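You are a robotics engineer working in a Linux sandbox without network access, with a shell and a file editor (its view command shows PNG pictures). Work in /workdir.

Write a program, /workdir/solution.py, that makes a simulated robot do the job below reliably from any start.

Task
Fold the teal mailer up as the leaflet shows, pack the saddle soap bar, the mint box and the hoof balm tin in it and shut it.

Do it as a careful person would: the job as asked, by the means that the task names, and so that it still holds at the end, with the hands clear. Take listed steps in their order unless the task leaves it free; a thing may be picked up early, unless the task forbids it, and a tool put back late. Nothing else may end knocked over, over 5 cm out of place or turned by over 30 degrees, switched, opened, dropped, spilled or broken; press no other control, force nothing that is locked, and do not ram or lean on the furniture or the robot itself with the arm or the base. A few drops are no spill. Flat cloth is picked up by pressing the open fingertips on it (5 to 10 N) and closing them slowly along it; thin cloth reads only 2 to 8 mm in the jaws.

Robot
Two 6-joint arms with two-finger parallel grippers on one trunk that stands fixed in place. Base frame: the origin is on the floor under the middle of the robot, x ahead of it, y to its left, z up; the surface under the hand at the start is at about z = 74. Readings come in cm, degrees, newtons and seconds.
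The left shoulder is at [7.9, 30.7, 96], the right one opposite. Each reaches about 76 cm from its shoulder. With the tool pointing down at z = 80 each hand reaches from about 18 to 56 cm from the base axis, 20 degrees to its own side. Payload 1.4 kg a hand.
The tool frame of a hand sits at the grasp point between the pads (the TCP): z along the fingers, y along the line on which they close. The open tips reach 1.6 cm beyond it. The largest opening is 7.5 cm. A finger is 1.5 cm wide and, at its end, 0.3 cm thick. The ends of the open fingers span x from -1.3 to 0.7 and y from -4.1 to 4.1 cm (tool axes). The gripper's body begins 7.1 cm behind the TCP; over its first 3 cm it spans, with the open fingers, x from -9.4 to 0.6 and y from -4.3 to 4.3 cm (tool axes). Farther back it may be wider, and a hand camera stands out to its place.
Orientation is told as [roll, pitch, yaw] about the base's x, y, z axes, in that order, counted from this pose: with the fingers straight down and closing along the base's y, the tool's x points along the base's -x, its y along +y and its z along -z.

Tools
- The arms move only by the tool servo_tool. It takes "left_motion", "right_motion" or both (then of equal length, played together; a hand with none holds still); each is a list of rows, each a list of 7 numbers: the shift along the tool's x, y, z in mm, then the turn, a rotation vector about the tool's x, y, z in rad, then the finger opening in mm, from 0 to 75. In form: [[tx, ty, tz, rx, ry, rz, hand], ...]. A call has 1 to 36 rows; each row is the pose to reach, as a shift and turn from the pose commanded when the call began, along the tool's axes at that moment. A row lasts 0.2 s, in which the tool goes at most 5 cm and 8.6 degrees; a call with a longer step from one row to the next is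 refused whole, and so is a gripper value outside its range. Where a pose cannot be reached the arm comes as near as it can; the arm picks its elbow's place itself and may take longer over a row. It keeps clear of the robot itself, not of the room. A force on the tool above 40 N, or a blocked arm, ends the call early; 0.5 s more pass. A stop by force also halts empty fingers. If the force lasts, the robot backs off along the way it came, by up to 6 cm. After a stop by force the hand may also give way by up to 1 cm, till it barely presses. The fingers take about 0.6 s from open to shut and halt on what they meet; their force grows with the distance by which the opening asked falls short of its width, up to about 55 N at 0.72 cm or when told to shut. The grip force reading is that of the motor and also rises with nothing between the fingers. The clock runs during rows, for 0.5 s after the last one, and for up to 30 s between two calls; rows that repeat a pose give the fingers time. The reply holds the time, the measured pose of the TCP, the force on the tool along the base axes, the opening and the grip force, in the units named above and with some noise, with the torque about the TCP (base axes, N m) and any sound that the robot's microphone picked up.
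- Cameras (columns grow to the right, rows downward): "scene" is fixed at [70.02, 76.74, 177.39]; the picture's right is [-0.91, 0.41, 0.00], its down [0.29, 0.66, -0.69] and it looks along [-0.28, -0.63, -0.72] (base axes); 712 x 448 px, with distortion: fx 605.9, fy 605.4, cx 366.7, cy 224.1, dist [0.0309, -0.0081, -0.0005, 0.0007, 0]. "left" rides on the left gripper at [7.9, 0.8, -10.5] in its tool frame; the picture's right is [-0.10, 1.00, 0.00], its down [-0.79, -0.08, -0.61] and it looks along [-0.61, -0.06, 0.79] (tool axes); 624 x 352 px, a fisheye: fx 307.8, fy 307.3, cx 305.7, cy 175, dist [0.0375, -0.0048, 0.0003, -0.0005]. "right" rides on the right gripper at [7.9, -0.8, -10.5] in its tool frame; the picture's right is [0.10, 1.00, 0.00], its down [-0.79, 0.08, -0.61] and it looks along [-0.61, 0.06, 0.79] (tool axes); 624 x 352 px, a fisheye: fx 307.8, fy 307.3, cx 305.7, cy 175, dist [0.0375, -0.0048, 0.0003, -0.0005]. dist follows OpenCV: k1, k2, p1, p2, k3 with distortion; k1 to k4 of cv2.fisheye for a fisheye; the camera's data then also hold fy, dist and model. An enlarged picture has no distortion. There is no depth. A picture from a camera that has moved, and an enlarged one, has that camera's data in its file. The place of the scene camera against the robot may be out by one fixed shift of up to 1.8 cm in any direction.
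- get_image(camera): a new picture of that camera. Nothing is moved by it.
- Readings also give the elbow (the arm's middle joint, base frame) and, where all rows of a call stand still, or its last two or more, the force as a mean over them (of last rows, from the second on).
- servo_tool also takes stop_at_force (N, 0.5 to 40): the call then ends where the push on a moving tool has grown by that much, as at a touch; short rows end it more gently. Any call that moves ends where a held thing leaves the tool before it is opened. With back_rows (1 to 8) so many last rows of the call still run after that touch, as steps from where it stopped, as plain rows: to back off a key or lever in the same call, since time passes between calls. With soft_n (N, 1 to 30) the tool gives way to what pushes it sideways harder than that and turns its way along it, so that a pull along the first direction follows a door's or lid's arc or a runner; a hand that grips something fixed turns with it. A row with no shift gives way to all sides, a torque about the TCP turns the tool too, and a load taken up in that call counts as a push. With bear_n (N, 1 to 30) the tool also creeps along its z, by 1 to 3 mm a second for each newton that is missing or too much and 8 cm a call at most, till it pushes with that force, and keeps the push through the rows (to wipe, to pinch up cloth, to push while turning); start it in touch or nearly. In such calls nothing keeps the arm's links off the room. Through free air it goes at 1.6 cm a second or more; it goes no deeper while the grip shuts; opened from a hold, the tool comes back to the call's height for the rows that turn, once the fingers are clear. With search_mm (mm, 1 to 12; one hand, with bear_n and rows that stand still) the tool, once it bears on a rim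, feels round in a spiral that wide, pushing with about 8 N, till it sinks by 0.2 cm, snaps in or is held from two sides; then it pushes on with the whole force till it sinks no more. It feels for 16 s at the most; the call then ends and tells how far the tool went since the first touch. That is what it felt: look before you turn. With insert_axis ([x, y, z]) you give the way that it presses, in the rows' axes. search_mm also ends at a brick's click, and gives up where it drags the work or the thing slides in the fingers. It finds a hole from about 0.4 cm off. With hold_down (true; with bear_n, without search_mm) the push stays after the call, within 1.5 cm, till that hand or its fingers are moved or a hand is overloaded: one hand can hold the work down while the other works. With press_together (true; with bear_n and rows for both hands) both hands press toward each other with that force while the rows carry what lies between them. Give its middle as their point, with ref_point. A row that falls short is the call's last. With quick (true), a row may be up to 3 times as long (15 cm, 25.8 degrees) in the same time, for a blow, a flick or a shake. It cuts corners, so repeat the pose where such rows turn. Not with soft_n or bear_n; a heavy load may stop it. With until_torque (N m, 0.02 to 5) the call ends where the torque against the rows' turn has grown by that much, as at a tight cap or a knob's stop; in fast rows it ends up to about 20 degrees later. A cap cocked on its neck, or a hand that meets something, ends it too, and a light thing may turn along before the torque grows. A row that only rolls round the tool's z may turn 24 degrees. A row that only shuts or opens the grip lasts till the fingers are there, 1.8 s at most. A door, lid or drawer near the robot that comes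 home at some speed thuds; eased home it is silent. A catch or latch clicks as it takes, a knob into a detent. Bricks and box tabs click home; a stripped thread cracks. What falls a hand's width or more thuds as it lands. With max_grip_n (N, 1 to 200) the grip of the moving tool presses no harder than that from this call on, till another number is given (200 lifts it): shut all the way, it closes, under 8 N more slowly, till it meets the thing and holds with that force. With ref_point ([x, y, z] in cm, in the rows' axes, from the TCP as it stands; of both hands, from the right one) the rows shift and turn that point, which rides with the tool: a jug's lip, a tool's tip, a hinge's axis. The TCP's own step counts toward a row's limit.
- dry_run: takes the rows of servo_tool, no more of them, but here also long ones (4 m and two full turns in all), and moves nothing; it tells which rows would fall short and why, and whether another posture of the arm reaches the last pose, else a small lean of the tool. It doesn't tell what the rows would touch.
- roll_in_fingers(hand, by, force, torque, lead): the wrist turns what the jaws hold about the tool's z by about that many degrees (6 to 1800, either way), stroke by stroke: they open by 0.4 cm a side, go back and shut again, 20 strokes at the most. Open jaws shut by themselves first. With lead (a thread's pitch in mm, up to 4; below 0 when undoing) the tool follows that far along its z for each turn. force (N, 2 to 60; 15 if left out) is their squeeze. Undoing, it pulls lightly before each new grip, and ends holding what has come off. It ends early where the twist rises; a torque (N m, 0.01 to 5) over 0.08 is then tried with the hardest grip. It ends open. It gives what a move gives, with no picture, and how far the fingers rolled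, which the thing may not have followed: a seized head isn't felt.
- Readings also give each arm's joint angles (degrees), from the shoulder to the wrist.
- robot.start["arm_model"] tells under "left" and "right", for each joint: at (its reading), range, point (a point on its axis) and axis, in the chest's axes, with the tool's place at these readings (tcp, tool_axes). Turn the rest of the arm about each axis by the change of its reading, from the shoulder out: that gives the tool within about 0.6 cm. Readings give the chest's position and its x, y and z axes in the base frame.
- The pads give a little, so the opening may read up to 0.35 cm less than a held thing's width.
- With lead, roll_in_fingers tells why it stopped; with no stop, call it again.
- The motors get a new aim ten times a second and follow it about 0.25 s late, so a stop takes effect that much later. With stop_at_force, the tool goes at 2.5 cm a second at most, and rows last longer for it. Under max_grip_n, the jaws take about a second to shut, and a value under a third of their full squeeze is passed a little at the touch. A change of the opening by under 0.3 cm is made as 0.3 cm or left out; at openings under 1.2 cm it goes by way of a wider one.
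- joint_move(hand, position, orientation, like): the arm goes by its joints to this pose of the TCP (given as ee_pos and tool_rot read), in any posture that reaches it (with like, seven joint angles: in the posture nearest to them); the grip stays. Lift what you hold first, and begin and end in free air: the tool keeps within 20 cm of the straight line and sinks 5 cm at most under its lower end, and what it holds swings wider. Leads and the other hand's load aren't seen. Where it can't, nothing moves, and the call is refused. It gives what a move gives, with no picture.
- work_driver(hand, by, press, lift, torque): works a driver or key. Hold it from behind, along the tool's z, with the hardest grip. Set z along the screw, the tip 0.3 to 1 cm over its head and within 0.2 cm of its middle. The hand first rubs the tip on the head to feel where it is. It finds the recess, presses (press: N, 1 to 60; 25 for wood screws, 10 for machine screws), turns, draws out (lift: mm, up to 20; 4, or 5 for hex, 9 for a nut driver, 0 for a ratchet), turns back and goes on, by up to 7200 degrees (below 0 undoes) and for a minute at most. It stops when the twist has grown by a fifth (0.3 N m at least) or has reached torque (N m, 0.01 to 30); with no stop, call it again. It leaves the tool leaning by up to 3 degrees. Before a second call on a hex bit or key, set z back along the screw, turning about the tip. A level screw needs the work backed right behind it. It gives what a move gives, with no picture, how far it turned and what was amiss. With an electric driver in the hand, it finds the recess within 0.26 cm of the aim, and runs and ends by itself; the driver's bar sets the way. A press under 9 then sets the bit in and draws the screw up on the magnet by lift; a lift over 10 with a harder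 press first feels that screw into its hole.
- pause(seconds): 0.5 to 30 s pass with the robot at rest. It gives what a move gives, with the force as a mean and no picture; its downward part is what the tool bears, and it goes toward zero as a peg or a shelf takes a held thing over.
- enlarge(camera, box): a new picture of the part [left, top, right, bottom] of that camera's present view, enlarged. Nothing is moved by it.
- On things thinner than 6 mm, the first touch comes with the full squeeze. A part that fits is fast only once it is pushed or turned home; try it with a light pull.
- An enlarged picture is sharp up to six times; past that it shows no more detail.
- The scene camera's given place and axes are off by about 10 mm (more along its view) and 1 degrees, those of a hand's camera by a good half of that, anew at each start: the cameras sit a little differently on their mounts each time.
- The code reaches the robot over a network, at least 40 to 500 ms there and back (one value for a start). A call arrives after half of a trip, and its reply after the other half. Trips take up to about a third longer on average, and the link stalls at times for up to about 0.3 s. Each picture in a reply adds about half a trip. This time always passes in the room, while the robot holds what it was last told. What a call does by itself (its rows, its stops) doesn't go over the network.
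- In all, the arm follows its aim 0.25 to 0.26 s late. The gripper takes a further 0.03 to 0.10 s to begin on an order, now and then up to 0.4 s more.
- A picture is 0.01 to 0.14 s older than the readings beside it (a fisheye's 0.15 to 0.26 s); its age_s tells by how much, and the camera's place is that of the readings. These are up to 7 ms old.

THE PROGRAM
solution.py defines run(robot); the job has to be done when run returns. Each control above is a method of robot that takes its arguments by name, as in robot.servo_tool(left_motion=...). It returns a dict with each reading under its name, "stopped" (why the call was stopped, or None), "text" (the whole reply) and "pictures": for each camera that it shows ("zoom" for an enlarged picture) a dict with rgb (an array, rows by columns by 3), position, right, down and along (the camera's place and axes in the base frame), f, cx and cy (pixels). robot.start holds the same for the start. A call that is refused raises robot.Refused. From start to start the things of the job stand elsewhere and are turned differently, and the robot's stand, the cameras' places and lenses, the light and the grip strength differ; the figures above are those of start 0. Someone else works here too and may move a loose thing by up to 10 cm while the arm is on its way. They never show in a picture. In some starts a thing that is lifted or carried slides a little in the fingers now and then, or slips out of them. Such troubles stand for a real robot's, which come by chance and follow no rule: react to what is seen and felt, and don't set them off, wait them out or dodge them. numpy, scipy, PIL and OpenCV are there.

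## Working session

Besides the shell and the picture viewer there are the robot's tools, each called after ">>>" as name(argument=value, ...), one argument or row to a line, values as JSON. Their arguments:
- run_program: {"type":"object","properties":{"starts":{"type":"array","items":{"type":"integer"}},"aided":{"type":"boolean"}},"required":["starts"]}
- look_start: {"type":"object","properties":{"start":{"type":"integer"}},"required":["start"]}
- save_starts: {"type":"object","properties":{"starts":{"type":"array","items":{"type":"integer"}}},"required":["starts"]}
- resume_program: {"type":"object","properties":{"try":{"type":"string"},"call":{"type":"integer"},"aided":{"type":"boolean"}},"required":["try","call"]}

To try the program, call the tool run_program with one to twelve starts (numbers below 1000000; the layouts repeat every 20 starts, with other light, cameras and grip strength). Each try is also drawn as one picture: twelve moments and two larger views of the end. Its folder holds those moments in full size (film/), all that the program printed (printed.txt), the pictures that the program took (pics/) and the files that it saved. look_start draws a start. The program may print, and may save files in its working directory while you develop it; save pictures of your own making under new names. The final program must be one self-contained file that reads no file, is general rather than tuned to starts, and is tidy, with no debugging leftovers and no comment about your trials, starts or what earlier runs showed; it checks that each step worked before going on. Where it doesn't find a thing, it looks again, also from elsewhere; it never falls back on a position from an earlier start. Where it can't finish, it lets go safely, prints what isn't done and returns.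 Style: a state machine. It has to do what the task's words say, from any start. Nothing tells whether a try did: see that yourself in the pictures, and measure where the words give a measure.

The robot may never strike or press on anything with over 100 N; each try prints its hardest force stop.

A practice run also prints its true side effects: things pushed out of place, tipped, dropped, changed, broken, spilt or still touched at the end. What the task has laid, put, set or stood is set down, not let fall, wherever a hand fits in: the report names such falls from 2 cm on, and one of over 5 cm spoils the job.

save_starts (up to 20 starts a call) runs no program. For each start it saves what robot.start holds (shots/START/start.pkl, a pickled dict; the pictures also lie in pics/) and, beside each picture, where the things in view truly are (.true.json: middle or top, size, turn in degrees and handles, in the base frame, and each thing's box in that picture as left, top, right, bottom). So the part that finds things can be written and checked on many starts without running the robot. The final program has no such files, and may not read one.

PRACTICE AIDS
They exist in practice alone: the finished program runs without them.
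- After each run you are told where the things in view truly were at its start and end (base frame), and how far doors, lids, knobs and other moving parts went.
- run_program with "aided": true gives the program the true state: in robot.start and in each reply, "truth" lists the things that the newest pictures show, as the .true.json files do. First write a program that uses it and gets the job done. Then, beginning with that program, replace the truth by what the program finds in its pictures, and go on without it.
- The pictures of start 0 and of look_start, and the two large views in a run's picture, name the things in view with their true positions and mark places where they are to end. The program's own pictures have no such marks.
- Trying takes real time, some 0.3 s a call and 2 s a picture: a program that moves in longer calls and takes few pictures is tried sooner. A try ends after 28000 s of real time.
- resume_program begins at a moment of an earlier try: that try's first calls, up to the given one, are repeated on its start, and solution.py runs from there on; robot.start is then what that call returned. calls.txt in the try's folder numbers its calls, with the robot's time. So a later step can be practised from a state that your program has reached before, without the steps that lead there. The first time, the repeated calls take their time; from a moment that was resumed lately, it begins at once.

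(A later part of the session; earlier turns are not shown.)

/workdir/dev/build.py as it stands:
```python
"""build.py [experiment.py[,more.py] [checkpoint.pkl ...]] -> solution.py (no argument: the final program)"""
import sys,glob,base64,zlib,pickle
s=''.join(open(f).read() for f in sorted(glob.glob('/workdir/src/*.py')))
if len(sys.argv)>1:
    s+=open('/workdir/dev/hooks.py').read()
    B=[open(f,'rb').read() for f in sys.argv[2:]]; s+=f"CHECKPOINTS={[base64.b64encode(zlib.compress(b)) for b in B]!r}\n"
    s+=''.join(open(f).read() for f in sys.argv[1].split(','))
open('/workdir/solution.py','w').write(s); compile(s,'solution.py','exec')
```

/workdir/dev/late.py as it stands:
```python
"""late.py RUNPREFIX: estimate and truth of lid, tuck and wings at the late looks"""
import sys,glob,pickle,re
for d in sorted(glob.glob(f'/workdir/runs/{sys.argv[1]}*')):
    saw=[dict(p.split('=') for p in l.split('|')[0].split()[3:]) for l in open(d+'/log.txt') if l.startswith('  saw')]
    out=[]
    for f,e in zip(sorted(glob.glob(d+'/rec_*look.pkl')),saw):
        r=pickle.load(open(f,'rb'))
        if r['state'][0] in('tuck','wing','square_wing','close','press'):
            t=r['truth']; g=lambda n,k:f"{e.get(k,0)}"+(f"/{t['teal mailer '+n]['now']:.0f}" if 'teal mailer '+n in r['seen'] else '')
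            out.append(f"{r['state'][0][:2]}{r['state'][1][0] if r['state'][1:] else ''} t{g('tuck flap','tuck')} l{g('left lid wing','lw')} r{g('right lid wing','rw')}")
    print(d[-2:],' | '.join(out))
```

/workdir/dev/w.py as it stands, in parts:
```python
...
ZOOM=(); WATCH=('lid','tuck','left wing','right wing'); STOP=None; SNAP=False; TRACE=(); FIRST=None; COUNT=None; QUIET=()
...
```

```bash
cd /workdir; cat src/e_items.py; cat src/c_rig.py
```

```text
# ---------------------------------------------------------------- finding a way

GRIP_FORCE = 10
GRIP_HEIGHT = 0.6       # of the fingertips above what the thing lies on
CARRY_HEIGHT = 2.8
LEANS = (12, 20, 28, 35)
NO_LOAD = np.zeros((0, 4))
FINGER = [(-0.2, 1.2, 0.4), (-0.5, -0.4, 0.7), (-0.2, -2.4, 0.9), (-2, -2.4, 0.9), (-0.4, -4.6, 1), (-4.6, -4.6, 1), (-7.4, -6, 1)]
Grasp = namedtuple('Grasp', 'hand heading lean gap')


def over(centre, grasp, height, gap, back=0.0):
    """The pose at a thing that lies along the heading, with the tips leaning that way; back is along the fingers."""
    R = rot(EZ, grasp.heading - 90) @ tool(0, (0, grasp.lean))
    return Pose(vec(*centre[:2], TABLE + GRIP_HEIGHT + height) - back * R[:, 2], R, gap)


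def bearing(hand, point):
    """The direction from the arm's foot to the point."""
    x, y, _ = (point - arm_base(SIDE[hand])).T
    return np.degrees(np.arctan2(y, x))


def hand_for(point):
    return 'left' if point[1] > 0 else 'right'


def footprint(item, centre, heading):
    """Points all over a thing that lies there."""
    grid = np.array([(x * item.length, y * item.width, 0) for x in np.linspace(-0.5, 0.5, 5) for y in (-0.5, 0, 0.5)])
    return centre[..., None, :] + grid @ rot(EZ, -heading)


def card_samples(step=1.2):
    """Points all over the card: panel number and place on the flat blank."""
    ticks = np.arange(-TUCK_END, TUCK_END, step)
    grid = np.array([(x, y, CARD / 2) for x in ticks for y in ticks])
    grid = grid[panel_at(grid) >= 0]
    return np.r_[panel_at(grid), RIM_PANEL[::4]], np.vstack([grid, RIM_POINT[::4]])


CARD_PANEL, CARD_POINT = card_samples()


def hand_balls(gap):
    return np.vstack([HULL, [(x, y * (gap / 2 + 0.7 * radius), z, radius) for x, z, radius in FINGER for y in (-1, 1)],
                      [(x, y, -8.6, 1.5) for x in (-7.9, -4.4, -0.9) for y in (-2.8, 2.8)], (3.2, 0, -12, 0.8)])


def line(first, last):
    return [between(first, last, part) for part in steps(0, 1, 2.5 / max(np.linalg.norm(last.tip - first.tip), 2.5))[1:]]


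class Surroundings:
    """What a hand has to keep clear of: the mailer, loose things and whatever stands behind the free table top."""

    def __init__(self, arms, mailer, spots, ground):
        self.arms, self.ground = arms, ground
        self.tree = KDTree(np.vstack([mailer.place(CARD_PANEL, CARD_POINT)] + [
            footprint(item, spot.centre + item.height * EZ, spot.heading) for item, spot in spots.items()]))

    def distance(self, points):
        distance, index = self.tree.query(points)
        return distance - 0.6 * (index < len(CARD_POINT))

    def clearance(self, poses, load=NO_LOAD):
        """How far the hand and its load (balls in the tool's frame) keep clear in each pose."""
        held = 2 * load[:, 1].max(initial=0)
        balls = np.array([np.vstack([hand_balls(max(pose.gap, held)), load]) for pose in poses])
        centres = np.array([pose.tip + (own[:, :3] - TIP) @ pose.R.T for pose, own in zip(poses, balls)])
        height = centres[..., 2] - TABLE
        gaps = [self.distance(centres), on_map(self.ground.room, centres) + 1 + 0.3 * height,
                np.where(balls[..., 2] < -5, height - 0.5, np.inf)]
        return (np.min(gaps, 0) - balls[..., 3]).min(1)

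    def ease(self, hand, poses):
        return min(self.arms[hand].ease(*poses), 4 * (self.clearance(poses).min() - 0.6), 12)

    def route(self, hand, goal, lowest=0.0, load=NO_LOAD):
        """A clear path to goal: the direct one, or else one by way of higher up and farther out."""
        arm = self.arms[hand]

        def path(height, out_first, out_last):
            first, last = (pose._replace(tip=vec(*pose.tip[:2], max(pose.tip[2], TABLE + height)) - out * arm.side * EY)
                           for pose, out in ((arm.pose, out_first), (goal, out_last)))
            return [first, *arm.sweep(last, first), goal]

        def cost(detour):
            corners = path(*detour)
            poses = [pose for leg in zip([arm.pose] + corners, corners) for pose in line(*leg)]
            lack = np.maximum(2.7 - self.clearance(poses, load), 0)
            return (lack ** 2).sum() + 5 * max(-arm.ease(*corners[:-1]), 0) + np.dot(detour, (0.5 if len(load) else 0.15, 0.15, 0.15))

        if cost((lowest, 0, 0)) - 0.5 * lowest < 1:
            return path(lowest, 0, 0)
        return path(*min(((lowest + rise, *outs) for rise in (0, 6, 12, 20)
                          for outs in ((0, 0), (8, 0), (0, 8), (8, 8), (16, 0), (16, 16))), key=cost))

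    def grasp(self, item, spot, leans):
        """The handiest way to grip the thing where it lies, or None."""
        hand = hand_for(spot.centre)
        outward = bearing(hand, spot.centre)
        headings = outward + np.arange(-90, 91, 30) if item.length == item.width else spot.heading + vec(0, 180)

        def merit(grasp):
            ease = self.ease(hand, [over(spot.centre, grasp, rise, grasp.gap, back)
                                    for rise, back in ((0, 0), (0, 8), (4, 0), (5, 8))])
            return ease + 3 * grasp.gap - grasp.lean / 10 - abs(wrap(grasp.heading - outward)) / 30 if ease > 0 else -np.inf

        best = max((Grasp(hand, heading, lean, gap) for heading in headings for lean in leans
                    for gap in (7.5, item.width + 1.6)), key=merit)
        return best if np.isfinite(merit(best)) else None

    def slide(self, item, spot, leans):
        """A clear way along which to slide the thing, if may be to where it can be gripped."""
        def cost(way):
            covered = footprint(item, spot.centre + np.outer(np.linspace(0.25, 1, 4), way), spot.heading)
            lack = (np.maximum(2 - self.distance(covered + item.height / 2 * EZ).min(1), 0).sum()
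                    + 3 * max(2 - on_map(self.ground.table, covered[-1]).min(), 0))
            goal = spot.centre + way
            reach = np.linalg.norm((goal - arm_base(SIDE[hand_for(goal)]))[:2])
            return 10 * lack + abs(reach - 42) + 15 * (lack > 1 or not self.grasp(item, spot._replace(centre=goal), leans))

        return min((length * swing(EX, EY, angle)[0] for length in (6, 12) for angle in range(0, 360, 24)), key=cost)


# ---------------------------------------------------------------- carrying

class Carrier:
    """Takes the loose things up, carries them and sets them down."""

    def __init__(self, rig):
        self.rig = rig

    def travel(self, hand, path):
        self.rig.move({hand: path}, speed=3.5, turn=7, rest=4)

    def hover(self, grasp, spot, around):
        self.travel(grasp.hand, around.route(grasp.hand, over(spot.centre, grasp, 0, grasp.gap, 8), 11))

    def reach_round(self, grasp, spot):
        self.rig.move({grasp.hand: [over(spot.centre, grasp, 0, grasp.gap, back) for back in (2.5, 1.5, 0.9, 0.4, 0)]},
                      speed=1.4, rest=3)

    def back_off(self, hand):
        pose = self.rig.hands[hand].pose
        self.rig.move({hand: [pose._replace(tip=pose.tip + 3 * EZ - 4 * pose.R[:, 2])]}, rest=3)

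    def take(self, item, grasp, spot):
        """Grips the thing and lifts it a little."""
        self.rig.move({grasp.hand: [over(spot.centre, grasp, 0, min(item.width + 2.2, grasp.gap))]}, speed=1.4)
        self.rig.move({grasp.hand: [over(spot.centre, grasp, 0, 0)]}, speed=4, rest=3, max_grip_n=GRIP_FORCE)
        self.rig.laden = grasp.hand
        self.check_hold(item, grasp.hand)
        self.rig.move({grasp.hand: [over(spot.centre, grasp, CARRY_HEIGHT, 0)]}, speed=1.2)
        self.check_hold(item, grasp.hand)

    def check_hold(self, item, hand):
        if not -0.7 < self.rig.at(hand).gap - item.width < 0.5:
            raise Setback(f'the {item.name} is not in the fingers')

    def carry(self, item, grasp, centre, around):
        """Brings the held thing low over centre."""
        goal = over(centre, grasp, CARRY_HEIGHT, 0)
        load = (footprint(item, goal.tip, grasp.heading) - goal.tip) @ goal.R + TIP
        self.travel(grasp.hand, around.route(grasp.hand, goal, load=np.c_[load, np.full(len(load), 0.5)]))
        self.check_hold(item, grasp.hand)

    def set_down(self, item, grasp, centre, floor=0.0, slide=NO_PUSH):
        """Lowers the thing at centre, slides it on by so much, and lets go."""
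        def pose(gap, rise=0.0, back=0.0, slid=1):
            return over(centre + slid * slide, grasp, floor + rise, gap, back)

        self.check_hold(item, grasp.hand)
        self.rig.move({grasp.hand: [pose(0, 2.5, slid=0), pose(0, 0.7, slid=0), pose(0, 0.4), pose(0),
                                    pose(0)._replace(push=-1.5 * EZ)]}, speed=1, rest=2)
        self.rig.laden = None
        self.rig.move({grasp.hand: [pose(item.width + 0.9)]}, speed=4, rest=3)
        self.rig.move({grasp.hand: [pose(item.width + 0.9, 2.5), pose(item.width + 0.9, 2.5, 6)]}, speed=1.5, rest=4)

    def put_aside(self, hand):
        """Lowers what the hand may still hold till it lies on something, and lets go."""
        pose = self.rig.hands[hand].pose
        self.rig.laden = None
        if self.rig.at(hand).gap > 1:
            self.rig.move({hand: [pose._replace(tip=vec(*pose.tip[:2], TABLE + GRIP_HEIGHT))]}, speed=1, rest=2)

    def fetch(self, item, spot, way, around):
        """Slides a thing along that way under a fingertip; gives the hand that did it."""
        hand, top = hand_for(spot.centre), spot.centre + item.height * EZ

        def poses(R, start=top):
            return [Pose(start + 2 * EZ - 5 * R[:, 2], R), Pose(start + 2 * EZ, R), Pose(start, R, 0, -6 * EZ),
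                    *(Pose(start + part * way, R, 0, 3 * unit(way) - 6 * EZ) for part in (0.05, 0.5, 1)),
                    Pose(start + way, R), Pose(start + way + 3 * EZ - 5 * R[:, 2], R)]

        R = max((rot(EZ, bearing(hand, top) - 90) @ tool(yaw, (0, lean))
                 for lean in (15, 30, 0, 45, -15, 60) for yaw in (0, 60, -60, 90, -90)), key=lambda R: around.ease(hand, poses(R)))
        self.travel(hand, around.route(hand, poses(R)[0], 11))
        self.rig.move({hand: poses(R)[1:3]}, speed=0.6, rest=2)
        self.rig.move({hand: poses(R, vec(*top[:2], self.rig.at(hand).tip[2]))[3:]}, speed=0.8, rest=3)
        return hand


# ---------------------------------------------------------------- motion

Pose = namedtuple('Pose', 'tip R gap push at', defaults=(0.0, np.zeros(3), TIP))
Pose.__doc__ = """Place of the point between the fingertips, attitude, opening, and the push on the work
with the point of the tool where it acts."""

ROW_SHIFT, ROW_TURN, ROWS_IN_CALL = 4.8, 8.2, 36


def between(a, b, part):
    R = rotvec(part * logrot(b.R @ a.R.T)) @ a.R
    return Pose(a.tip + part * (b.tip - a.tip), R, *(x + part * (y - x) for x, y in zip(a[2:], b[2:])))


def turn_between(a, b):
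    return np.linalg.norm(logrot(a @ b.T))


def read_pose(reply, hand, gap):
    R = Rotation.from_euler('xyz', reply[hand + '_tool_rot'], degrees=True).as_matrix() @ DOWN
    return Pose(vec(*reply[hand + '_ee_pos']), R, gap)


class Hand(Arm):
    """Turns wanted poses and pushes into aims for the soft, sticky joints."""

    def __init__(self, hand, start):
        super().__init__(hand, start)
        self.name = hand
        self.take_over(start, min(start[hand + '_finger_gap'], 7.5))

    def take_over(self, reply, gap):
        """Goes on from where the arm is read to be, as at the start and after a stop."""
        self.aim, self.lead = read_pose(reply, self.name, gap), np.zeros(6)
        self.recalibrated(reply)

    def recalibrated(self, reply):
        self.pose = self.measured(reply)._replace(gap=self.aim.gap)
        self.q = self.joints(self.pose)[0]

    def measured(self, reply):
        q = read_joints(reply, self.name)
        chain = forward(self.side, q + self.deviation(q, self.lead))
        return Pose(chain.tcp + chain.R @ TIP, chain.R, reply[self.name + '_finger_gap'])

    def joints(self, pose):
        return inverse(self.side, pose.tip - pose.R @ TIP, pose.R)

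    def ease(self, *poses):
        """How easily all these poses are taken up; below 0, one is out of reach or too near the trunk."""
        solutions = [(*self.joints(pose), pose.gap) for pose in poses]
        return min(min(margin - 4, 5 * (trunk_clearance(self.side, q, gap) - 0.7)) for q, margin, gap in solutions)

    def sweep(self, pose, start=None):
        """A path to the pose that turns each joint evenly, and so stays within its range."""
        start = start or self.pose
        chains = forward(self.side, np.linspace(self.joints(start)[0], self.joints(pose)[0], 9)[1:-1])
        gaps = np.linspace(start.gap, pose.gap, 9)[1:-1]
        return [Pose(tcp + R @ TIP, R, gap) for tcp, R, gap in zip(chains.tcp, chains.R, gaps)] + [pose]

    def aim_at(self, pose):
        """The pose of the TCP to ask for, so that the tool takes up this pose and pushes as it tells."""
        q = self.joints(pose)[0]
        self.lead = np.clip(self.lead + 6 * (q - self.q), -DEAD_BAND, DEAD_BAND)
        self.q, self.pose = q, pose
        chain = forward(self.side, q)
        give = joint_torques(chain, chain.tcp + chain.R @ pose.at, pose.push) / STIFFNESS
        q = np.clip(q - self.deviation(q, self.lead) + self.lead - DROOP + give, JOINT_LOW, JOINT_HIGH)
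        tcp, R = forward(self.side, q)[:2]
        return Pose(tcp + max(0.3 - trunk_clearance(self.side, q, pose.gap), 0) * EX, R, pose.gap)

    def row(self, aim):
        shift, turn = self.aim.R.T @ (aim.tip - self.aim.tip), logrot(self.aim.R.T @ aim.R)
        return [*map(float, np.r_[10 * shift, np.radians(turn), np.clip(10 * aim.gap, 0, 75)])]


class Rig:
    """Both arms and their cameras."""

    def __init__(self, robot):
        self.robot, self.reply = robot, robot.start
        self.hands = {hand: Hand(hand, robot.start) for hand in HANDS}
        self.clicks, self.laden, self.adrift = 0, None, False

    def move(self, paths, speed=2.5, turn=5.0, rest=0, **options):
        """Takes each hand through its poses, in straight lines and in step with the other hand.
        speed and turn are per row of 0.2 s; rest rows at the end let the arm catch up."""
        legs = max(map(len, paths.values()))
        paths = {hand: [self.hands[hand].pose, *path] + path[-1:] * (legs - len(path)) for hand, path in paths.items()}
        steps = {hand: [] for hand in paths}
        for leg in range(legs):
            ends = {hand: path[leg:leg + 2] for hand, path in paths.items()}
            count = int(np.ceil(max(max(np.linalg.norm(b.tip - a.tip) / speed, turn_between(a.R, b.R) / turn,
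                                        np.linalg.norm(b.push - a.push) / 2.5, abs(b.gap - a.gap) / speed / 2, 0.5)
                                    for a, b in ends.values())))
            for hand, (a, b) in ends.items():
                steps[hand] += [between(a, b, (i + 1) / count) for i in range(count)]
        self.play({hand: poses + poses[-1:] * rest for hand, poses in steps.items()}, **options)

    def play(self, steps, **options):
        if any(self.hands[hand].joints(pose)[1] < -1 for hand, poses in steps.items() for pose in poses):
            raise Setback('a pose is out of reach')
        aims = [{hand: self.hands[hand].aim_at(pose) for hand, pose in zip(steps, poses)}
                for poses in zip(*steps.values())]
        while aims:
            aims = self.send(aims, options)

    def send(self, aims, options):
        """Sends as many of the aims as fit into one call and gives those that are still to go."""
        before = {hand: arm.aim for hand, arm in self.hands.items()}
        rows, last = [], before
        for aim in aims:
            count = 1 + int(max(max(np.linalg.norm(pose.tip - last[hand].tip) / ROW_SHIFT,
                                    turn_between(pose.R, last[hand].R) / ROW_TURN) for hand, pose in aim.items()))
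            rows += [{hand: between(last[hand], pose, (i + 1) / count) for hand, pose in aim.items()}
                     for i in range(count)]
            last = aim
        sent = rows[:ROWS_IN_CALL]
        self.note(self.robot.servo_tool(**options, **{hand + '_motion': [self.hands[hand].row(row[hand]) for row in sent]
                                                      for hand in sent[0]}))
        for hand, aim in sent[-1].items():
            self.hands[hand].aim = aim
        trouble = self.reply['stopped'] or ('short by' in self.reply['text'] and 'an arm fell short')
        if not trouble:
            return rows[ROWS_IN_CALL:]
        self.adrift = not self.reply['stopped']
        row = re.search(r'row (\d+)', trouble)
        if row and 'left the tool' in trouble and not self.laden:
            for hand, arm in self.hands.items():
                arm.aim = read_pose(self.reply, hand, arm.aim.gap)
            return [{**before, **aim} for aim in rows[min(int(row[1]), len(sent)) - 1:]]
        for arm in self.hands.values():
            arm.take_over(self.reply, arm.aim.gap)
        raise Setback(trouble)

    def note(self, reply):
        self.reply = reply
        self.clicks += 'click' in reply['text'].lower()

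    def regain(self):
        """After a row fell short the commanded pose is unknown; a move by joints sets it anew."""
        for hand, arm in self.hands.items():
            orientation = Rotation.from_matrix(arm.aim.R @ DOWN).as_euler('xyz', degrees=True)
            self.note(self.robot.joint_move(hand=hand, position=arm.aim.tip.tolist(), orientation=orientation.tolist(),
                                            like=self.reply[hand + '_joint angles']))
        self.adrift = False

    def wait(self, seconds=0.5):
        self.note(self.robot.pause(seconds=seconds))

    def at(self, hand):
        return self.hands[hand].measured(self.reply)

    def view(self, hand, picture=None):
        picture = picture or self.robot.get_image(camera=hand)['pictures'][hand]
        arm = self.hands[hand]
        R = picture_axes(picture) @ arm.seat[1].T
        q = inverse(arm.side, picture['position'] - R @ arm.seat[0], R)[0]
        return View(hand, picture, q, arm.lead, arm.camera(q + arm.deviation(q, arm.lead)))
```

```bash
cd /workdir; cat dev/w.py; cat dev/lg.sh; sed -n 1,140p src/b_model.py
```

```text
import io
ZOOM=(); WATCH=('lid','tuck','left wing','right wing'); STOP=None; SNAP=False; TRACE=(); FIRST=None; COUNT=None; QUIET=()
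def dumps(obj):
    class P(pickle.Pickler):
        def persistent_id(s,o):
            if isinstance(o,Spy): return 'robot'
            if isinstance(o,type) and globals().get(o.__name__) is o: return o.__name__
    f=io.BytesIO(); P(f).dump(obj); return f.getvalue()
def loads(b,robot=None):
    class U(pickle.Unpickler):
        def persistent_load(s,n): return robot if n=='robot' else globals()[n]
    return U(io.BytesIO(b)).load()
def pack_view(v): return dict(hand=v.hand,picture=dict(rgb=cv2.imencode('.png',v.rgb)[1],f=v.focal[0],fy=v.focal[1],cx=v.centre[0],cy=v.centre[1],dist=v.lens[:-1][::-1]),q=v.q,lead=v.lead,pose=(v.eye,v.axes))
def brief(m,seen=None): return f"M({m['x']:.1f},{m['y']:.1f},{m['yaw']:.0f}) "+' '.join(f"{abbr(k)}{'=' if seen is None or k in seen else '~'}{m[k]:.0f}" for k in NAMES[1:] if abs(m[k])>2.5)
class Dev(Job):
    off={k:0 for k in PLACE}; state=()
    @property
    def spy(s): return s.rig.robot
    def record(s,kind,views,**more):
        pickle.dump(dict(kind=kind,state=s.state,n=s.spy.n,views=[pack_view(v) for v in views],truth=s.spy.truth,seen=s.seen(views),off=s.off,mailer=s.mailer and s.mailer.values,**more),open(f'rec_{s.spy.n:03d}_{kind}.pkl','wb'))
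    def seen(s,views): return {n for v in views for n in getattr(v,'names',())}
    def aided(s): return 'teal mailer' in s.spy.truth
    def fit_arms(s,blank,views):
        s.record('cal',views,blank=blank.values,arms={h:(a.errors,a.seat) for h,a in s.rig.hands.items()}); m=super().fit_arms(blank,views)
        if s.aided(): t=s.spy.mailer(); s.off={k:m[k]-t[k] for k in PLACE}
        print('  cal',len(s.sessions[-1][1]),'of',len(views),brief(m),'off',np.array(list(s.off.values()))); return m
    def survey(s):
        super().survey(); print('  places',brief(s.plan.first),brief(s.plan.work),s.lead)
    lost=False
    def measure(s,views,expected):
        s.record('look',views); m,s.agreement=super().measure(views,expected); err=''
        if s.aided():
            t=s.spy.mailer(); seen={SHORT.get(n[12:]) for n in s.seen(views)}
            err=f"| {np.array([m[k]-t[k]-s.off[k] for k in PLACE])} "+' '.join(f'{abbr(k)}{m[k]-t[k]:+.0f}' for k in NAMES[1:] if k in seen and abs(m[k]-t[k])>5)
        print(f'  saw a{s.agreement:.2f}',brief(m),err); return m,s.agreement
    def find(s,item,views,boxed=False):
        s.record('find'+item.name[0],views,item=item.name,level=TABLE+CARD*boxed); t=s.spy.truth.get(item.name) if item.name in s.seen(views) else None
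        spot=super().find(item,views,boxed)
        print('  find',item.name.split()[-2],spot and f'{(s.mailer.local(spot.centre) if boxed else spot.centre)[:2]} {spot.heading:.0f} f{spot.fit:.2f}',*(('err',spot.centre[:2]-t['centre'][:2]) if t and spot else ())); return spot
    def attempt(s,state):
        if STOP and state[0] in STOP: print('stop before',state); raise SystemExit
        s.done=getattr(s,'done',0)+1
        if COUNT and s.done>COUNT: raise SystemExit
        s.state=state; print(f'{s.spy.n} t{s.spy.time:.0f}',*state); super().attempt(state)
        s.keep()
    def keep(s):
        for _,views in s.sessions:
            for v in views: [v.__dict__.pop(k,0) for k in list(v.__dict__) if getattr(v.__dict__[k],'size',0)>1000]
        s.rig.reply={k:v for k,v in s.rig.reply.items() if k not in('pictures','truth')}
        open(f'ck_{s.spy.n:03d}.pkl','wb').write(pickle.dumps(dict(n=s.spy.n,time=s.spy.time,job=dumps(s),truth=s.spy.truth,scene={k:v for k,v in s.spy.scene.items() if k!='rgb'})))
_view=Rig.view
def view(rig,hand,picture=None):
    v=_view(rig,hand,picture); v.names=list(getattr(rig.robot,'new',())); return v
Rig.view=view
_move=Rig.move
def move(rig,paths,**o):
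    f=sys._getframe(1); names=[]
    while f: names.append((f.f_code.co_name,f.f_lineno)); f=f.f_back
    names=[n for n in names if n[0] not in('go','move')]; hit=[n for n in names if n[0] in TRACE]
    try: _move(rig,paths,**o)
    finally:
        if hit:
            m=JOB.mailer; n=rig.robot.n
            for h in HANDS:
                p,w=rig.at(h),rig.hands[h].pose; k=vec(SIDE[h],1,1)
                if h in paths or np.abs(p.tip-w.tip).max()>.6: print(f"    {n} {names[0][0]} {h[0]}{'' if h in paths else '(idle)'} tip={(m.local(p.tip)*k).round(1)} e={((p.tip-w.tip)@m.R*k).round(1)} dR={(logrot(p.R@w.R.T)@m.R).round(0)} g={p.gap:.2f}")
            if SNAP and hit[0][0] not in QUIET:
                new={}
                if SNAP is True or 'z' in SNAP: zoom(rig.robot,m,*ZOOM); new.update(rig.robot.new)
                for h in HANDS:
                    if SNAP is not True and h[0] in SNAP: rig.robot.get_image(camera=h); new.update(rig.robot.new)
                t=new.get('teal mailer'); print('       ',t and f"M({t['centre'][0]},{t['centre'][1]},{t['centre'][2]},{t['yaw']:.0f})",' '.join(f"{abbr(SHORT[n[12:]])}={t['now']:.0f}" for n,t in new.items() if SHORT.get(n[12:]) in WATCH))
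Rig.move=move
def zoom(spy,m,at=(0,3,5),half=17):
    c=spy.scene; d=m.world(at)-c['position']; z=d@c['along']; u=c['cx']+c['f']*(d@c['right'])/z; v=c['cy']+c['f']*(d@c['down'])/z; r=half*c['f']/z
    spy.enlarge(camera='scene',box=[int(b) for b in (max(0,u-r*1.5),max(0,v-r),min(712,u+r*1.5),min(448,v+r))])
def begin(robot):
    if not CHECKPOINTS: return Dev(Spy(robot))
    D=[pickle.loads(zlib.decompress(base64.b64decode(c))) for c in CHECKPOINTS]; J=[(d,loads(d['job'],Spy(robot,d['n']))) for d in D]
    d,job=min(J,key=lambda j:abs(j[1].rig.reply['time']-robot.start['time'])); spy=job.rig.robot; spy.scene=d['scene']
    if spy.truth or 'truth' in robot.start: spy.truth=d['truth']
    job.spots={next((i for i in ITEMS if i.name==k),k):v for k,v in job.spots.items()}; job.done=0; job.tries.clear(); return job
@logged
def run(robot):
    global JOB
    JOB=job=begin(robot)
    try:
        if FIRST: FIRST(job)
        job.run(); print(f'end {job.spy.n} t{job.spy.time:.0f}')
    except SystemExit: pass
#!/bin/bash
# lg.sh RUN_startN [from] [to]: compact log
awk -v a=${2:-0} -v b=${3:-9999} '/^[0-9]+ t[0-9]+ /{n=$1} n>=a && n<=b' /workdir/runs/$1/log.txt | sed "s/ \['.*//; s/ \[\".*//; s/[lr][fb]e=\(89\|9[01]\) //g; s/[lr][oti]=90 //g; s/front=\(89\|9[01]\) //; s/back=\(89\|9[01]\) //; s/ [lr]t+[6-9] [lr]i-[6-9]//g; s/  */ /g; s/; the commanded pose is now the measured one//" | cut -c1-${W:-200}
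# ---------------------------------------------------------------- the mailer

CARD = 0.27
HALF_WIDTH, HALF_DEPTH, HEIGHT = 9.33, 5.15, 6.3
EAR_HINGE, EAR_END = 8.99, 13.58
WING_HINGE, WING_END = 8.21, 13.5
FRONT_END, LID_HINGE, TUCK_HINGE, TUCK_END = 11.39, 11.44, 21.48, 27.12
TOP_HINGE, INNER_HINGE, INNER_END = 15.63, 16.3, 22.23
LID_LENGTH = TUCK_HINGE - LID_HINGE

Panel = namedtuple('Panel', 'parent pivot axis outline')


def mailer_panels():
    """The blank's panels, parents first, with their outlines as they lie flat."""
    panels = {}

    def add(name, parent, pivot, axis, outline):
        panels[name] = Panel(parent, vec(*pivot, CARD / 2), vec(*axis, 0), np.array(outline, float))

    def both(half):
        return half + [(-x, y) for x, y in half[::-1]]

    add('base', None, (0, 0), (1, 0), both([(HALF_WIDTH, -HALF_DEPTH), (HALF_WIDTH, HALF_DEPTH)]))
    add('front', 'base', (0, -HALF_DEPTH), (-1, 0),
        both([(0.3, -10.34), (0.8, -10.6), (1.12, -FRONT_END), (EAR_HINGE, -FRONT_END), (EAR_HINGE, -HALF_DEPTH)]))
    add('back', 'base', (0, HALF_DEPTH), (1, 0), both([(EAR_HINGE, HALF_DEPTH), (EAR_HINGE, LID_HINGE)]))
    add('lid', 'back', (0, LID_HINGE), (1, 0), both([(WING_HINGE, LID_HINGE), (WING_HINGE, TUCK_HINGE)]))
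    add('tuck', 'lid', (0, TUCK_HINGE), (1, 0),
        both([(7.68, TUCK_HINGE), (7.68, 24.9), (7.52, 25.75), (7.0, 26.52), (6.28, 26.98), (5.5, TUCK_END)]))
    ear = [(EAR_HINGE, 5.5), (13.2, 5.5), (EAR_END, 5.88), (EAR_END, 9.62), (11.15, 11.04), (EAR_HINGE, 11.18)]
    flaps = [
        ('front ear', 'front', EAR_HINGE, [(x, -y) for x, y in ear[::-1]]),
        ('back ear', 'back', EAR_HINGE, ear),
        ('wing', 'lid', WING_HINGE, [(WING_HINGE, 11.78), (9.43, 12.02), (10.68, 12.72), (11.78, 13.7),
                                     (12.8, 14.95), (WING_END, 16), (WING_END, 18.8), (WING_HINGE, 20.78)]),
        ('outer', 'base', HALF_WIDTH, [(HALF_WIDTH, -HALF_DEPTH), (9.8, -5.28), (TOP_HINGE, -5.28),
                                       (TOP_HINGE, 5.28), (9.8, 5.28), (HALF_WIDTH, HALF_DEPTH)]),
        ('top', '{} outer', TOP_HINGE, [(TOP_HINGE, -4.86), (INNER_HINGE, -4.83),
                                        (INNER_HINGE, 4.83), (TOP_HINGE, 4.86)]),
        ('inner', '{} top', INNER_HINGE, [(INNER_HINGE, -4.83), (INNER_END, -4.5),
                                          (INNER_END, 4.5), (INNER_HINGE, 4.83)])]
    for hand, side in SIDE.items():
        for name, parent, hinge, outline in flaps:
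            add(f'{hand} {name}', parent.format(hand), (side * hinge, 0), (0, -side),
                [(side * x, y) for x, y in outline[::side]])
    return panels


PANELS = mailer_panels()
NAMES = list(PANELS)
PLACE, CREASES = ['x', 'y', 'yaw'], NAMES[1:]
CHART_SCALE, CHART_HALF = 40, 30


def panel_chart():
    """A raster of the flat blank that holds each panel's number, and -1 beside the card."""
    chart = np.full((2 * CHART_HALF * CHART_SCALE,) * 2, -1, np.int16)
    for number, panel in reversed(list(enumerate(PANELS.values()))):
        cv2.fillPoly(chart, [np.round((panel.outline + CHART_HALF) * CHART_SCALE).astype(np.int32)], number)
    return chart


CHART = panel_chart()


def panel_at(points):
    cell = np.clip((points[..., :2] + CHART_HALF) * CHART_SCALE + 0.5, 0, len(CHART) - 1).astype(int)
    return CHART[cell[..., 1], cell[..., 0]]


def rim_samples(step=0.45):
    """Points on both faces along all panels' rims: panel number, place on the flat blank, direction."""
    rows = []
    for number, panel in enumerate(PANELS.values()):
        for a, b in zip(panel.outline, np.roll(panel.outline, -1, 0)):
            count = int(np.linalg.norm(b - a) / step)
            rows += [(number, *(a + (b - a) * (i + 0.5) / count), z, *unit(b - a), 0)
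                     for i in range(count) for z in (0, CARD)]
    rows = np.array(rows)
    rows = rows[(np.abs(rows[:, 1]) < INNER_END - 0.1) | (np.abs(rows[:, 2]) > 1.3)]      # the tabs are white
    return rows[:, 0].astype(int), rows[:, 1:4], rows[:, 4:]


RIM_PANEL, RIM_POINT, RIM_DIRECTION = rim_samples()


class Mailer:
    """The mailer's place on the table (x, y, yaw) and the angle of each crease."""

    def __init__(self, values):
        self.values = {**dict.fromkeys(CREASES, 0.0), **values}
        self.R, self.origin = rot(EZ, self['yaw']), vec(self['x'], self['y'], TABLE)
        frames = {'base': (self.R, self.origin)}
        for name, fold in zip(CREASES, rotvec([PANELS[name].axis * self[name] for name in CREASES])):
            (R, t), pivot = frames[PANELS[name].parent], PANELS[name].pivot
            frames[name] = R @ fold, t + R @ (pivot - fold @ pivot)
        self.turns, self.shifts = (np.array(part) for part in zip(*frames.values()))

    def __getitem__(self, key):
        return self.values[key]

    def but(self, changes):
        return Mailer({**self.values, **changes})

    def toward(self, goal, part=1.0):
        """The mailer as it is folded, so far on its way to the goal's place."""
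        return self.but({key: self[key] + part * wrap(goal[key] - self[key]) for key in PLACE})

    def near(self, other, distance, angle):
        return np.linalg.norm(self.origin - other.origin) < distance and abs(wrap(self['yaw'] - other['yaw'])) < angle

    def world(self, point):
        return self.origin + np.asarray(point, float) @ self.R.T

    def local(self, point):
        return (point - self.origin) @ self.R

    def place(self, numbers, points):
        """Where points of the flat blank, each on its panel, now are in the room."""
        return np.einsum('...ij,...j->...i', self.turns[numbers], points) + self.shifts[numbers]

    def cast(self, eye, rays, memory=None):
        """For each ray: the distance to the card, and whether it meets a teal face there and not a cut edge.
        memory keeps each panel's last result for the same rays."""
        memory = {} if memory is None else memory
        distance, teal = np.full(len(rays), np.inf), np.zeros(len(rays), bool)
        for number, (turn, shift) in enumerate(zip(self.turns, self.shifts)):
            key = turn.tobytes() + shift.tobytes()
            if memory.get(number, [None])[0] != key:
                memory[number] = key, *meet_panel(number, (eye - shift) @ turn, rays @ turn)
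            _, index, reach, face = memory[number]
            nearer = reach < distance[index]
            distance[index[nearer]], teal[index[nearer]] = reach[nearer], face[nearer]
        return distance, teal


def meet_panel(number, eye, rays):
    """The rays, in the flat blank's frame, that meet this panel: their numbers, distances, and which meet its face."""
    faces = (vec(0, CARD)[:, None] - eye[2]) / (rays[:, 2] + 1e-9)
```

```bash
cd /workdir; export OMP_NUM_THREADS=1; python3 dev/late.py 113 | cut -c1-260 | head -60; ls runs/113_start49 | tr '\n' ' ' | cut -c1-1500
```

```text
40 
41 tu t70/69 l0/0 r90/88 | wil t71/68 l96/95 r91/88 | sql t85/68 l91/91 r91/88 | cl t110 l90/91 r90/89
42 tu t77/76 l96/96 r6/7 | wir t85/76 l97/96 r83/82 | wir t85/76 l97/96 r101/100 | sql t78 l92/92 r102/100 | sqr t86 l93/92 r89/88 | cl t93 l90/92 r90/89
43 tu t77/77 l98/97 r5/5 | wir t90 l98/97 r93/92 | sql t89/77 l91/90 r93/92 | cl t105 l90/90 r90/92
44 tu t83/82 l98/99 r7/6 | wir t84 l99/99 r86/82 | wir t84 l99/99 r100/96 | sql t84 l91/92 r100/96 | sqr t84 l91/92 r91/86 | cl t124/98 l88/92 r22/78 | cl t88/98 l121/92 r5/78 | cl t61/98 l51/92 r128/78 | wir t108/98 l128/92 r8/102 | sqr t94/98 l90/92 r92/91 |
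45 tu t80/79 l97/97 r7/6 | wir t80 l98/97 r82/81 | wir t80/79 l98/97 r96/95 | sql t80/79 l92/91 r97/95 | sqr t80 l92/91 r93/91 | cl t100 l90/91 r90/91
46 tu t75/75 l91/91 r6/7 | wir t76/75 l92/91 r95/94 | sqr t76/75 l92/91 r92/89 | cl t110 l90/91 r90/89
47 tu t79/78 l90/90 r6/7 | wir t80/78 l90/90 r93/90 | cl t101 l90/90 r90/90
48 tu t75/74 l100/100 r7/8 | wir t76 l102/100 r92/92 | sql t76 l91/90 r93/92 | cl t100 l90/90 r90/91
49 tu t66/66 l0/0 r94/93 | wil t67 l94/94 r96/93 | sqr t67 l97/94 r89/87 | sql t67 l94/92 r90/87 | cl t56/53 l94/92 r94/89 | cl t57/53 l94/92 r90/89 | cl t57/53 l93/92 r88/89 | cl t56/53 l93/92 r93/89
50 tu t77/77 l95/95 r7/6 | wir t79/77 l97/95 r83/82 | wir t78/77 l96/95 r102/100 | sql t78 l92/91 r102/100 | sqr t78/77 l93/91 r90/88 | cl t101 l90/91 r90/89
51 tu t77/76 l92/91 r8/8 | wir t77/75 l92/91 r97/95 | sqr t77/75 l93/91 r89/87 | cl t90 l90/91 r90/89
calls.txt ck_016.pkl ck_030.pkl ck_038.pkl ck_081.pkl ck_111.pkl ck_128.pkl ck_135.pkl ck_148.pkl ck_168.pkl ck_188.pkl ck_217.pkl ck_227.pkl ck_253.pkl ck_277.pkl ck_297.pkl ck_322.pkl ck_358.pkl ck_368.pkl ck_387.pkl ck_396.pkl ck_405.pkl ck_419.pkl ck_433.pkl ck_447.pkl ck_461.pkl film film.png log.txt pics printed.txt rec_015_cal.pkl rec_016_findh.pkl rec_016_findm.pkl rec_016_finds.pkl rec_019_findm.pkl rec_021_findm.pkl rec_029_findm.pkl rec_038_look.pkl rec_077_cal.pkl rec_081_look.pkl rec_111_look.pkl rec_128_look.pkl rec_135_look.pkl rec_148_look.pkl rec_168_look.pkl rec_188_look.pkl rec_217_look.pkl rec_227_look.pkl rec_253_look.pkl rec_258_finds.pkl rec_260_finds.pkl rec_262_finds.pkl rec_267_look.pkl rec_277_finds.pkl rec_277_look.pkl rec_280_findm.pkl rec_282_findm.pkl rec_287_look.pkl rec_297_findm.pkl rec_297_look.pkl rec_305_findh.pkl rec_307_findh.pkl rec_312_look.pkl rec_322_findh.pkl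 rec_322_look.pkl rec_358_look.pkl rec_368_look.pkl rec_387_look.pkl rec_396_look.pkl rec_405_look.pkl rec_419_look.pkl rec_433_look.pkl rec_447_look.pkl rec_461_look.pkl solution.py 
```

```bash
cd /workdir; export OMP_NUM_THREADS=1; cat > dev/o.py <<'E'
TRACE=('take_lid','lower_lid','press_lid'); SNAP='z'; ZOOM=((0,1,8),13); COUNT=1; WATCH=('lid','tuck','left wing','right wing','back','front')
E
python3 dev/build.py dev/w.py,dev/o.py runs/113_start49/ck_405.pkl; dev/lg.sh 113_start49 322 470 | grep -v " find " | head -40
```

```text
322 t954 tuck
 saw a0.76 M(40.6,-1.1,-92) lid=-5 tuck=66 rw=94 | [ 0.17 -0.08 -0.07] lt+10 li-9 rt+10 ri-9
358 t1062 shift
 saw a0.72 M(39.3,-0.3,-91) lid=-5 tuck=66 rw=95 | [ 0.12 -0.07 0.25] lt+10 li-9 rt+10 ri-9
368 t1088 wing left
 saw a0.73 M(39.5,-0.4,-92) lid=-17 tuck=67 lw=94 rw=96 | [ 0.17 -0.2 0.64] lt+10 li-9 rt+10 ri-9
387 t1141 square_wing right
 saw a0.77 M(39.6,-0.2,-92) lid=-17 tuck=67 lw=97 rw=89 | [0.21 0.04 0.83] lt+10 li-9 rt+10 ri-9
396 t1165 square_wing left
 saw a0.75 M(39.6,-0.4,-92) lid=-19 tuck=67 lw=94 rw=90 | [ 0.19 -0.13 0.74] lt+10 li-9 rt+10 ri-9
405 t1189 close
 saw a0.77 M(41.3,0.0,-90) lid=53 tuck=56 lw=94 rw=94 | [ 0.07 -0.07 0.44] lt+10 li-9 rt+10 ri-9
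419 t1237 close
 saw a0.79 M(43.1,0.1,-88) back=92 lid=53 tuck=57 lw=94 rw=90 | [ 0.15 -0.13 0.26] lt+10 li-9 rt+10 ri-9
433 t1280 close
 saw a0.77 M(44.8,0.4,-87) back=92 lid=52 tuck=57 lw=93 rw=88 | [ 0.08 -0.09 0.11] lt+10 li-9 rt+10 ri-9
447 t1321 close
 saw a0.80 M(46.3,0.6,-84) back=92 lid=53 tuck=56 lw=93 rw=93 | [ 0.18 -0.1 0.54] lt+10 li-9 rt+10 ri-9
Not done: close and what follows it.
end 461 t1364
```

>>> resume_program(
  try="113_start49",
  call=405,
  aided=true,
)

```text
start 49: the program ran to its end; ended at 1241 s after 22 calls; force stops 0; side effects: none; picture: runs/114_start49/film.png
truly, at the start (base frame, cm): teal mailer middle [38.8, -2.6, 74.1], turned -107.0 degrees; saddle soap bar middle [60.5, 23.1, 74.9], turned -99.0 degrees; teal mailer inside top [39.2, -2.7, 74.3], turned -107.0 degrees; mint box middle [33.8, 27.1, 74.8], turned 114.0 degrees; hoof balm tin middle [32.7, -38.5, 74.9], turned -66.0 degrees; teal mailer left front ear middle [34.3, 10.5, 74.1], turned to -0.0 degrees (shut 90.0, open 0.0); teal mailer left outer wall middle [42.4, 9.3, 74.1], turned to -0.0 degrees (shut 90.0, open 0.0); teal mailer left wall top middle [43.4, 12.7, 74.1], turned to -0.0 degrees (shut 90.0, open 0.0); teal mailer front wall middle [30.9, -0.2, 74.1], turned to 0.0 degrees (shut 90.0, open 0.0); teal mailer left inner wall middle [44.4, 15.9, 74.1], turned to -0.0 degrees (shut 90.0, open 0.0); teal mailer right front ear middle [27.7, -11.0, 74.1], turned to -0.0 degrees (shut 90.0, open 0.0); teal mailer left back ear middle [49.9, 5.8, 74.1], turned to 0.0 degrees (shut 90.0, open 0.0); teal mailer right outer wall middle [35.1, -14.6, 74.1], turned to -0.0 degrees (shut 90.0, open 0.0); teal mailer right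 wall top middle [34.1, -17.9, 74.1], turned to -0.0 degrees (shut 90.0, open 0.0); teal mailer right inner wall middle [33.1, -21.2, 74.1], turned to -0.0 degrees (shut 90.0, open 0.0); teal mailer back wall middle [46.7, -5.1, 74.1], turned to -0.0 degrees (shut 90.0, open 0.0)
truly, at the end (base frame, cm): teal mailer middle [41.9, 0.6, 74.1], turned -89.0 degrees; saddle soap bar middle [42.1, 5.6, 75.2], turned 1.0 degrees; mint box middle [42.6, 1.3, 75.1], turned -179.0 degrees; hoof balm tin middle [41.0, -3.3, 75.2], turned 73.0 degrees; teal mailer left lid wing middle [41.4, 8.7, 81.4], turned to 92.2 degrees (shut 90.0, open 0.0); teal mailer right lid wing middle [41.6, -7.6, 81.4], turned to 89.0 degrees (shut 90.0, open 0.0); teal mailer left wall top middle [41.8, 9.6, 80.5], turned to 80.4 degrees (shut 90.0, open 0.0); teal mailer right wall top middle [42.0, -8.4, 80.5], turned to 80.4 degrees (shut 90.0, open 0.0); teal mailer tuck flap middle [36.1, 0.5, 85.4], turned to 52.9 degrees (shut 90.0, open 0.0); teal mailer right outer wall middle [42.0, -8.7, 77.3], turned to 89.6 degrees (shut 90.0, open 0.0); teal mailer left outer wall middle [41.8, 10.0, 77.3], turned to 89.6 degrees (shut 90.0, open 0.0); teal mailer left inner wall middle [41.8, 9.2, 77.5], turned to 98.8 degrees (shut 90.0, open 0.0); teal mailer right inner wall middle [42.0, -8.0, 77.5], turned to 98.8 degrees (shut 90.0, open 0.0); teal mailer lid middle [42.9, 0.6, 83.3], turned to 53.6 degrees (shut 90.0, open 0.0); teal mailer front wall middle [36.8, 0.5, 77.3], turned to 90.8 degrees (shut 90.0, open 0.0); teal mailer back wall middle [47.0, 0.7, 77.3], turned to 91.1 degrees (shut 90.0, open 0.0)
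truly, parts that move: teal mailer left front ear turns from 90 (shut) to 0 (open) degrees: -0 at the start, -50.6 to 172 on the way, 89.5 at the end; teal mailer left outer wall turns from 90 (shut) to 0 (open) degrees: -0 at the start, -0 to 90.5 on the way, 89.6 at the end; teal mailer left wall top turns from 90 (shut) to 0 (open) degrees: -0 at the start, -0 to 99.5 on the way, 80.4 at the end; teal mailer front wall turns from 90 (shut) to 0 (open) degrees: 0 at the start, 0 to 152.8 on the way, 90.8 at the end; teal mailer left inner wall turns from 90 (shut) to 0 (open) degrees: -0 at the start, -0 to 104.1 on the way, 98.8 at the end; teal mailer right front ear turns from 90 (shut) to 0 (open) degrees: -0 at the start, -50.6 to 172 on the way, 89.5 at the end; teal mailer left back ear turns from 90 (shut) to 0 (open) degrees: 0 at the start, -62.5 to 145.7 on the way, 89.5 at the end; teal mailer right outer wall turns from 90 (shut) to 0 (open) degrees: -0 at the start, -0 to 90.7 on the way, 89.6 at the end
```

```bash
cd /workdir; cat runs/114_start49/log.txt | cut -c1-200; ls runs/114_start49/pics | tr '\n' ' '; sed -n 1,30p dev/montage.py
```

```text
405 t1190 close
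    408 take_lid r tip=[-0.4  8.7 22.3] e=[-0.3  0.   0.2] dR=[1. 0. 0.] g=5.96
        M(39.8,0.4,74.1,-91) tuck=66 lid=-16 rw=87 lw=92 back=89
    410 take_lid r tip=[ 0.   8.4 18.3] e=[ 0.1 -0.2 -0.8] dR=[-1. -1.  1.] g=5.96
        M(39.8,0.4,74.1,-91) tuck=70 lid=-10 rw=87 lw=92 back=90
    412 take_lid r tip=[ 0.2 -0.1 12.1] e=[ 0.3 -0.9 -0.9] dR=[-2. -1.  0.] g=3.82
        M(41.5,0.6,74.1,-90) tuck=83 lid=49 rw=88 front=90 lw=92 back=91
    414 take_lid r tip=[ 0.1 -0.5 11.8] e=[ 0.2 -1.2 -0.8] dR=[-3. -1.  0.] g=2.89
        M(41.9,0.6,74.1,-89) tuck=79 lid=52 rw=88 front=90 lw=92 back=91
    416 lower_lid r tip=[ 1.2 -3.2  6.8] e=[ 1.3 -1.  -1.8] dR=[-3. -3. -0.] g=2.89
        M(41.9,0.6,74.1,-89) tuck=67 front=91 lid=84 rw=89 back=91 lw=92
    418 lower_lid r tip=[ 0.5 -3.4  8.4] e=[ 0.6  0.3 -0.9] dR=[ 1. -1. -1.] g=4.94
        M(42.0,0.6,74.1,-89) tuck=66 lid=81 front=91 rw=89 lw=92 back=91
    420 press_lid r tip=[ 0.6 -3.7  7.4] e=[0.7 0.3 0. ] dR=[ 0. -1. -1.] g=4.91
        M(42.0,0.6,74.1,-89) tuck=44 front=91 lid=87 rw=89 back=91 lw=92
    423 let_go r tip=[-0.4 -3.4 12.7] e=[-0.3  0.6  0.4] dR=[ 1.  1. -0.] g=4.93
        M(41.9,0.6,74.1,-89) tuck=53 lid=56 front=91 rw=89 lw=92
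  saw a0.77 M(41.6,-0.1,-91) front=90 back=91 lid=55 tuck=54 lfe=90 lbe=90 lw=96 lo=90 lt=90 li=90 rfe=90 rbe=90 rw=95 ro=90 rt=90 ri=90 | [ 0.1  -0.06  0.12] lt+10 li-9 rw+6 rt+10 ri-9
461_right.json 461_right.png 465_zoom.json 465_zoom.png 467_zoom.json 467_zoom.png 469_zoom.json 469_zoom.png 471_zoom.json 471_zoom.png 473_zoom.json 473_zoom.png 475_zoom.json 475_zoom.png 477_zoom.json 477_zoom.png 480_zoom.json 480_zoom.png 482_left.json 482_left.png 484_right.json 484_right.png import sys, cv2, numpy as np
def montage(files, out, cols=2, scale=1.0, labels=None):
    ims=[cv2.imread(f) if isinstance(f,str) else f for f in files]
    h=max(i.shape[0] for i in ims); w=max(i.shape[1] for i in ims)
    rows=(len(ims)+cols-1)//cols
    M=np.zeros((rows*h,cols*w,3),np.uint8)
    for k,i in enumerate(ims):
        r,c=divmod(k,cols)
        M[r*h:r*h+i.shape[0],c*w:c*w+i.shape[1]]=i
        lab=labels[k] if labels else (files[k][-30:] if isinstance(files[k],str) else str(k))
        cv2.putText(M,lab,(c*w+4,r*h+16),0,0.5,(0,0,0),3); cv2.putText(M,lab,(c*w+4,r*h+16),0,0.5,(255,255,255),1)
    if scale!=1: M=cv2.resize(M,None,fx=scale,fy=scale,interpolation=cv2.INTER_AREA if scale<1 else cv2.INTER_CUBIC)
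    cv2.imwrite(out,M)
if __name__=='__main__':
    montage(sys.argv[4:],sys.argv[1],int(sys.argv[2]),float(sys.argv[3]))
```

```bash
cd /workdir; p=runs/114_start49/pics; python3 dev/montage.py /tmp/m.png 3 0.6 $p/467_zoom.png $p/469_zoom.png $p/471_zoom.png $p/473_zoom.png $p/477_zoom.png $p/480_zoom.png
```

```text
(no output)
```

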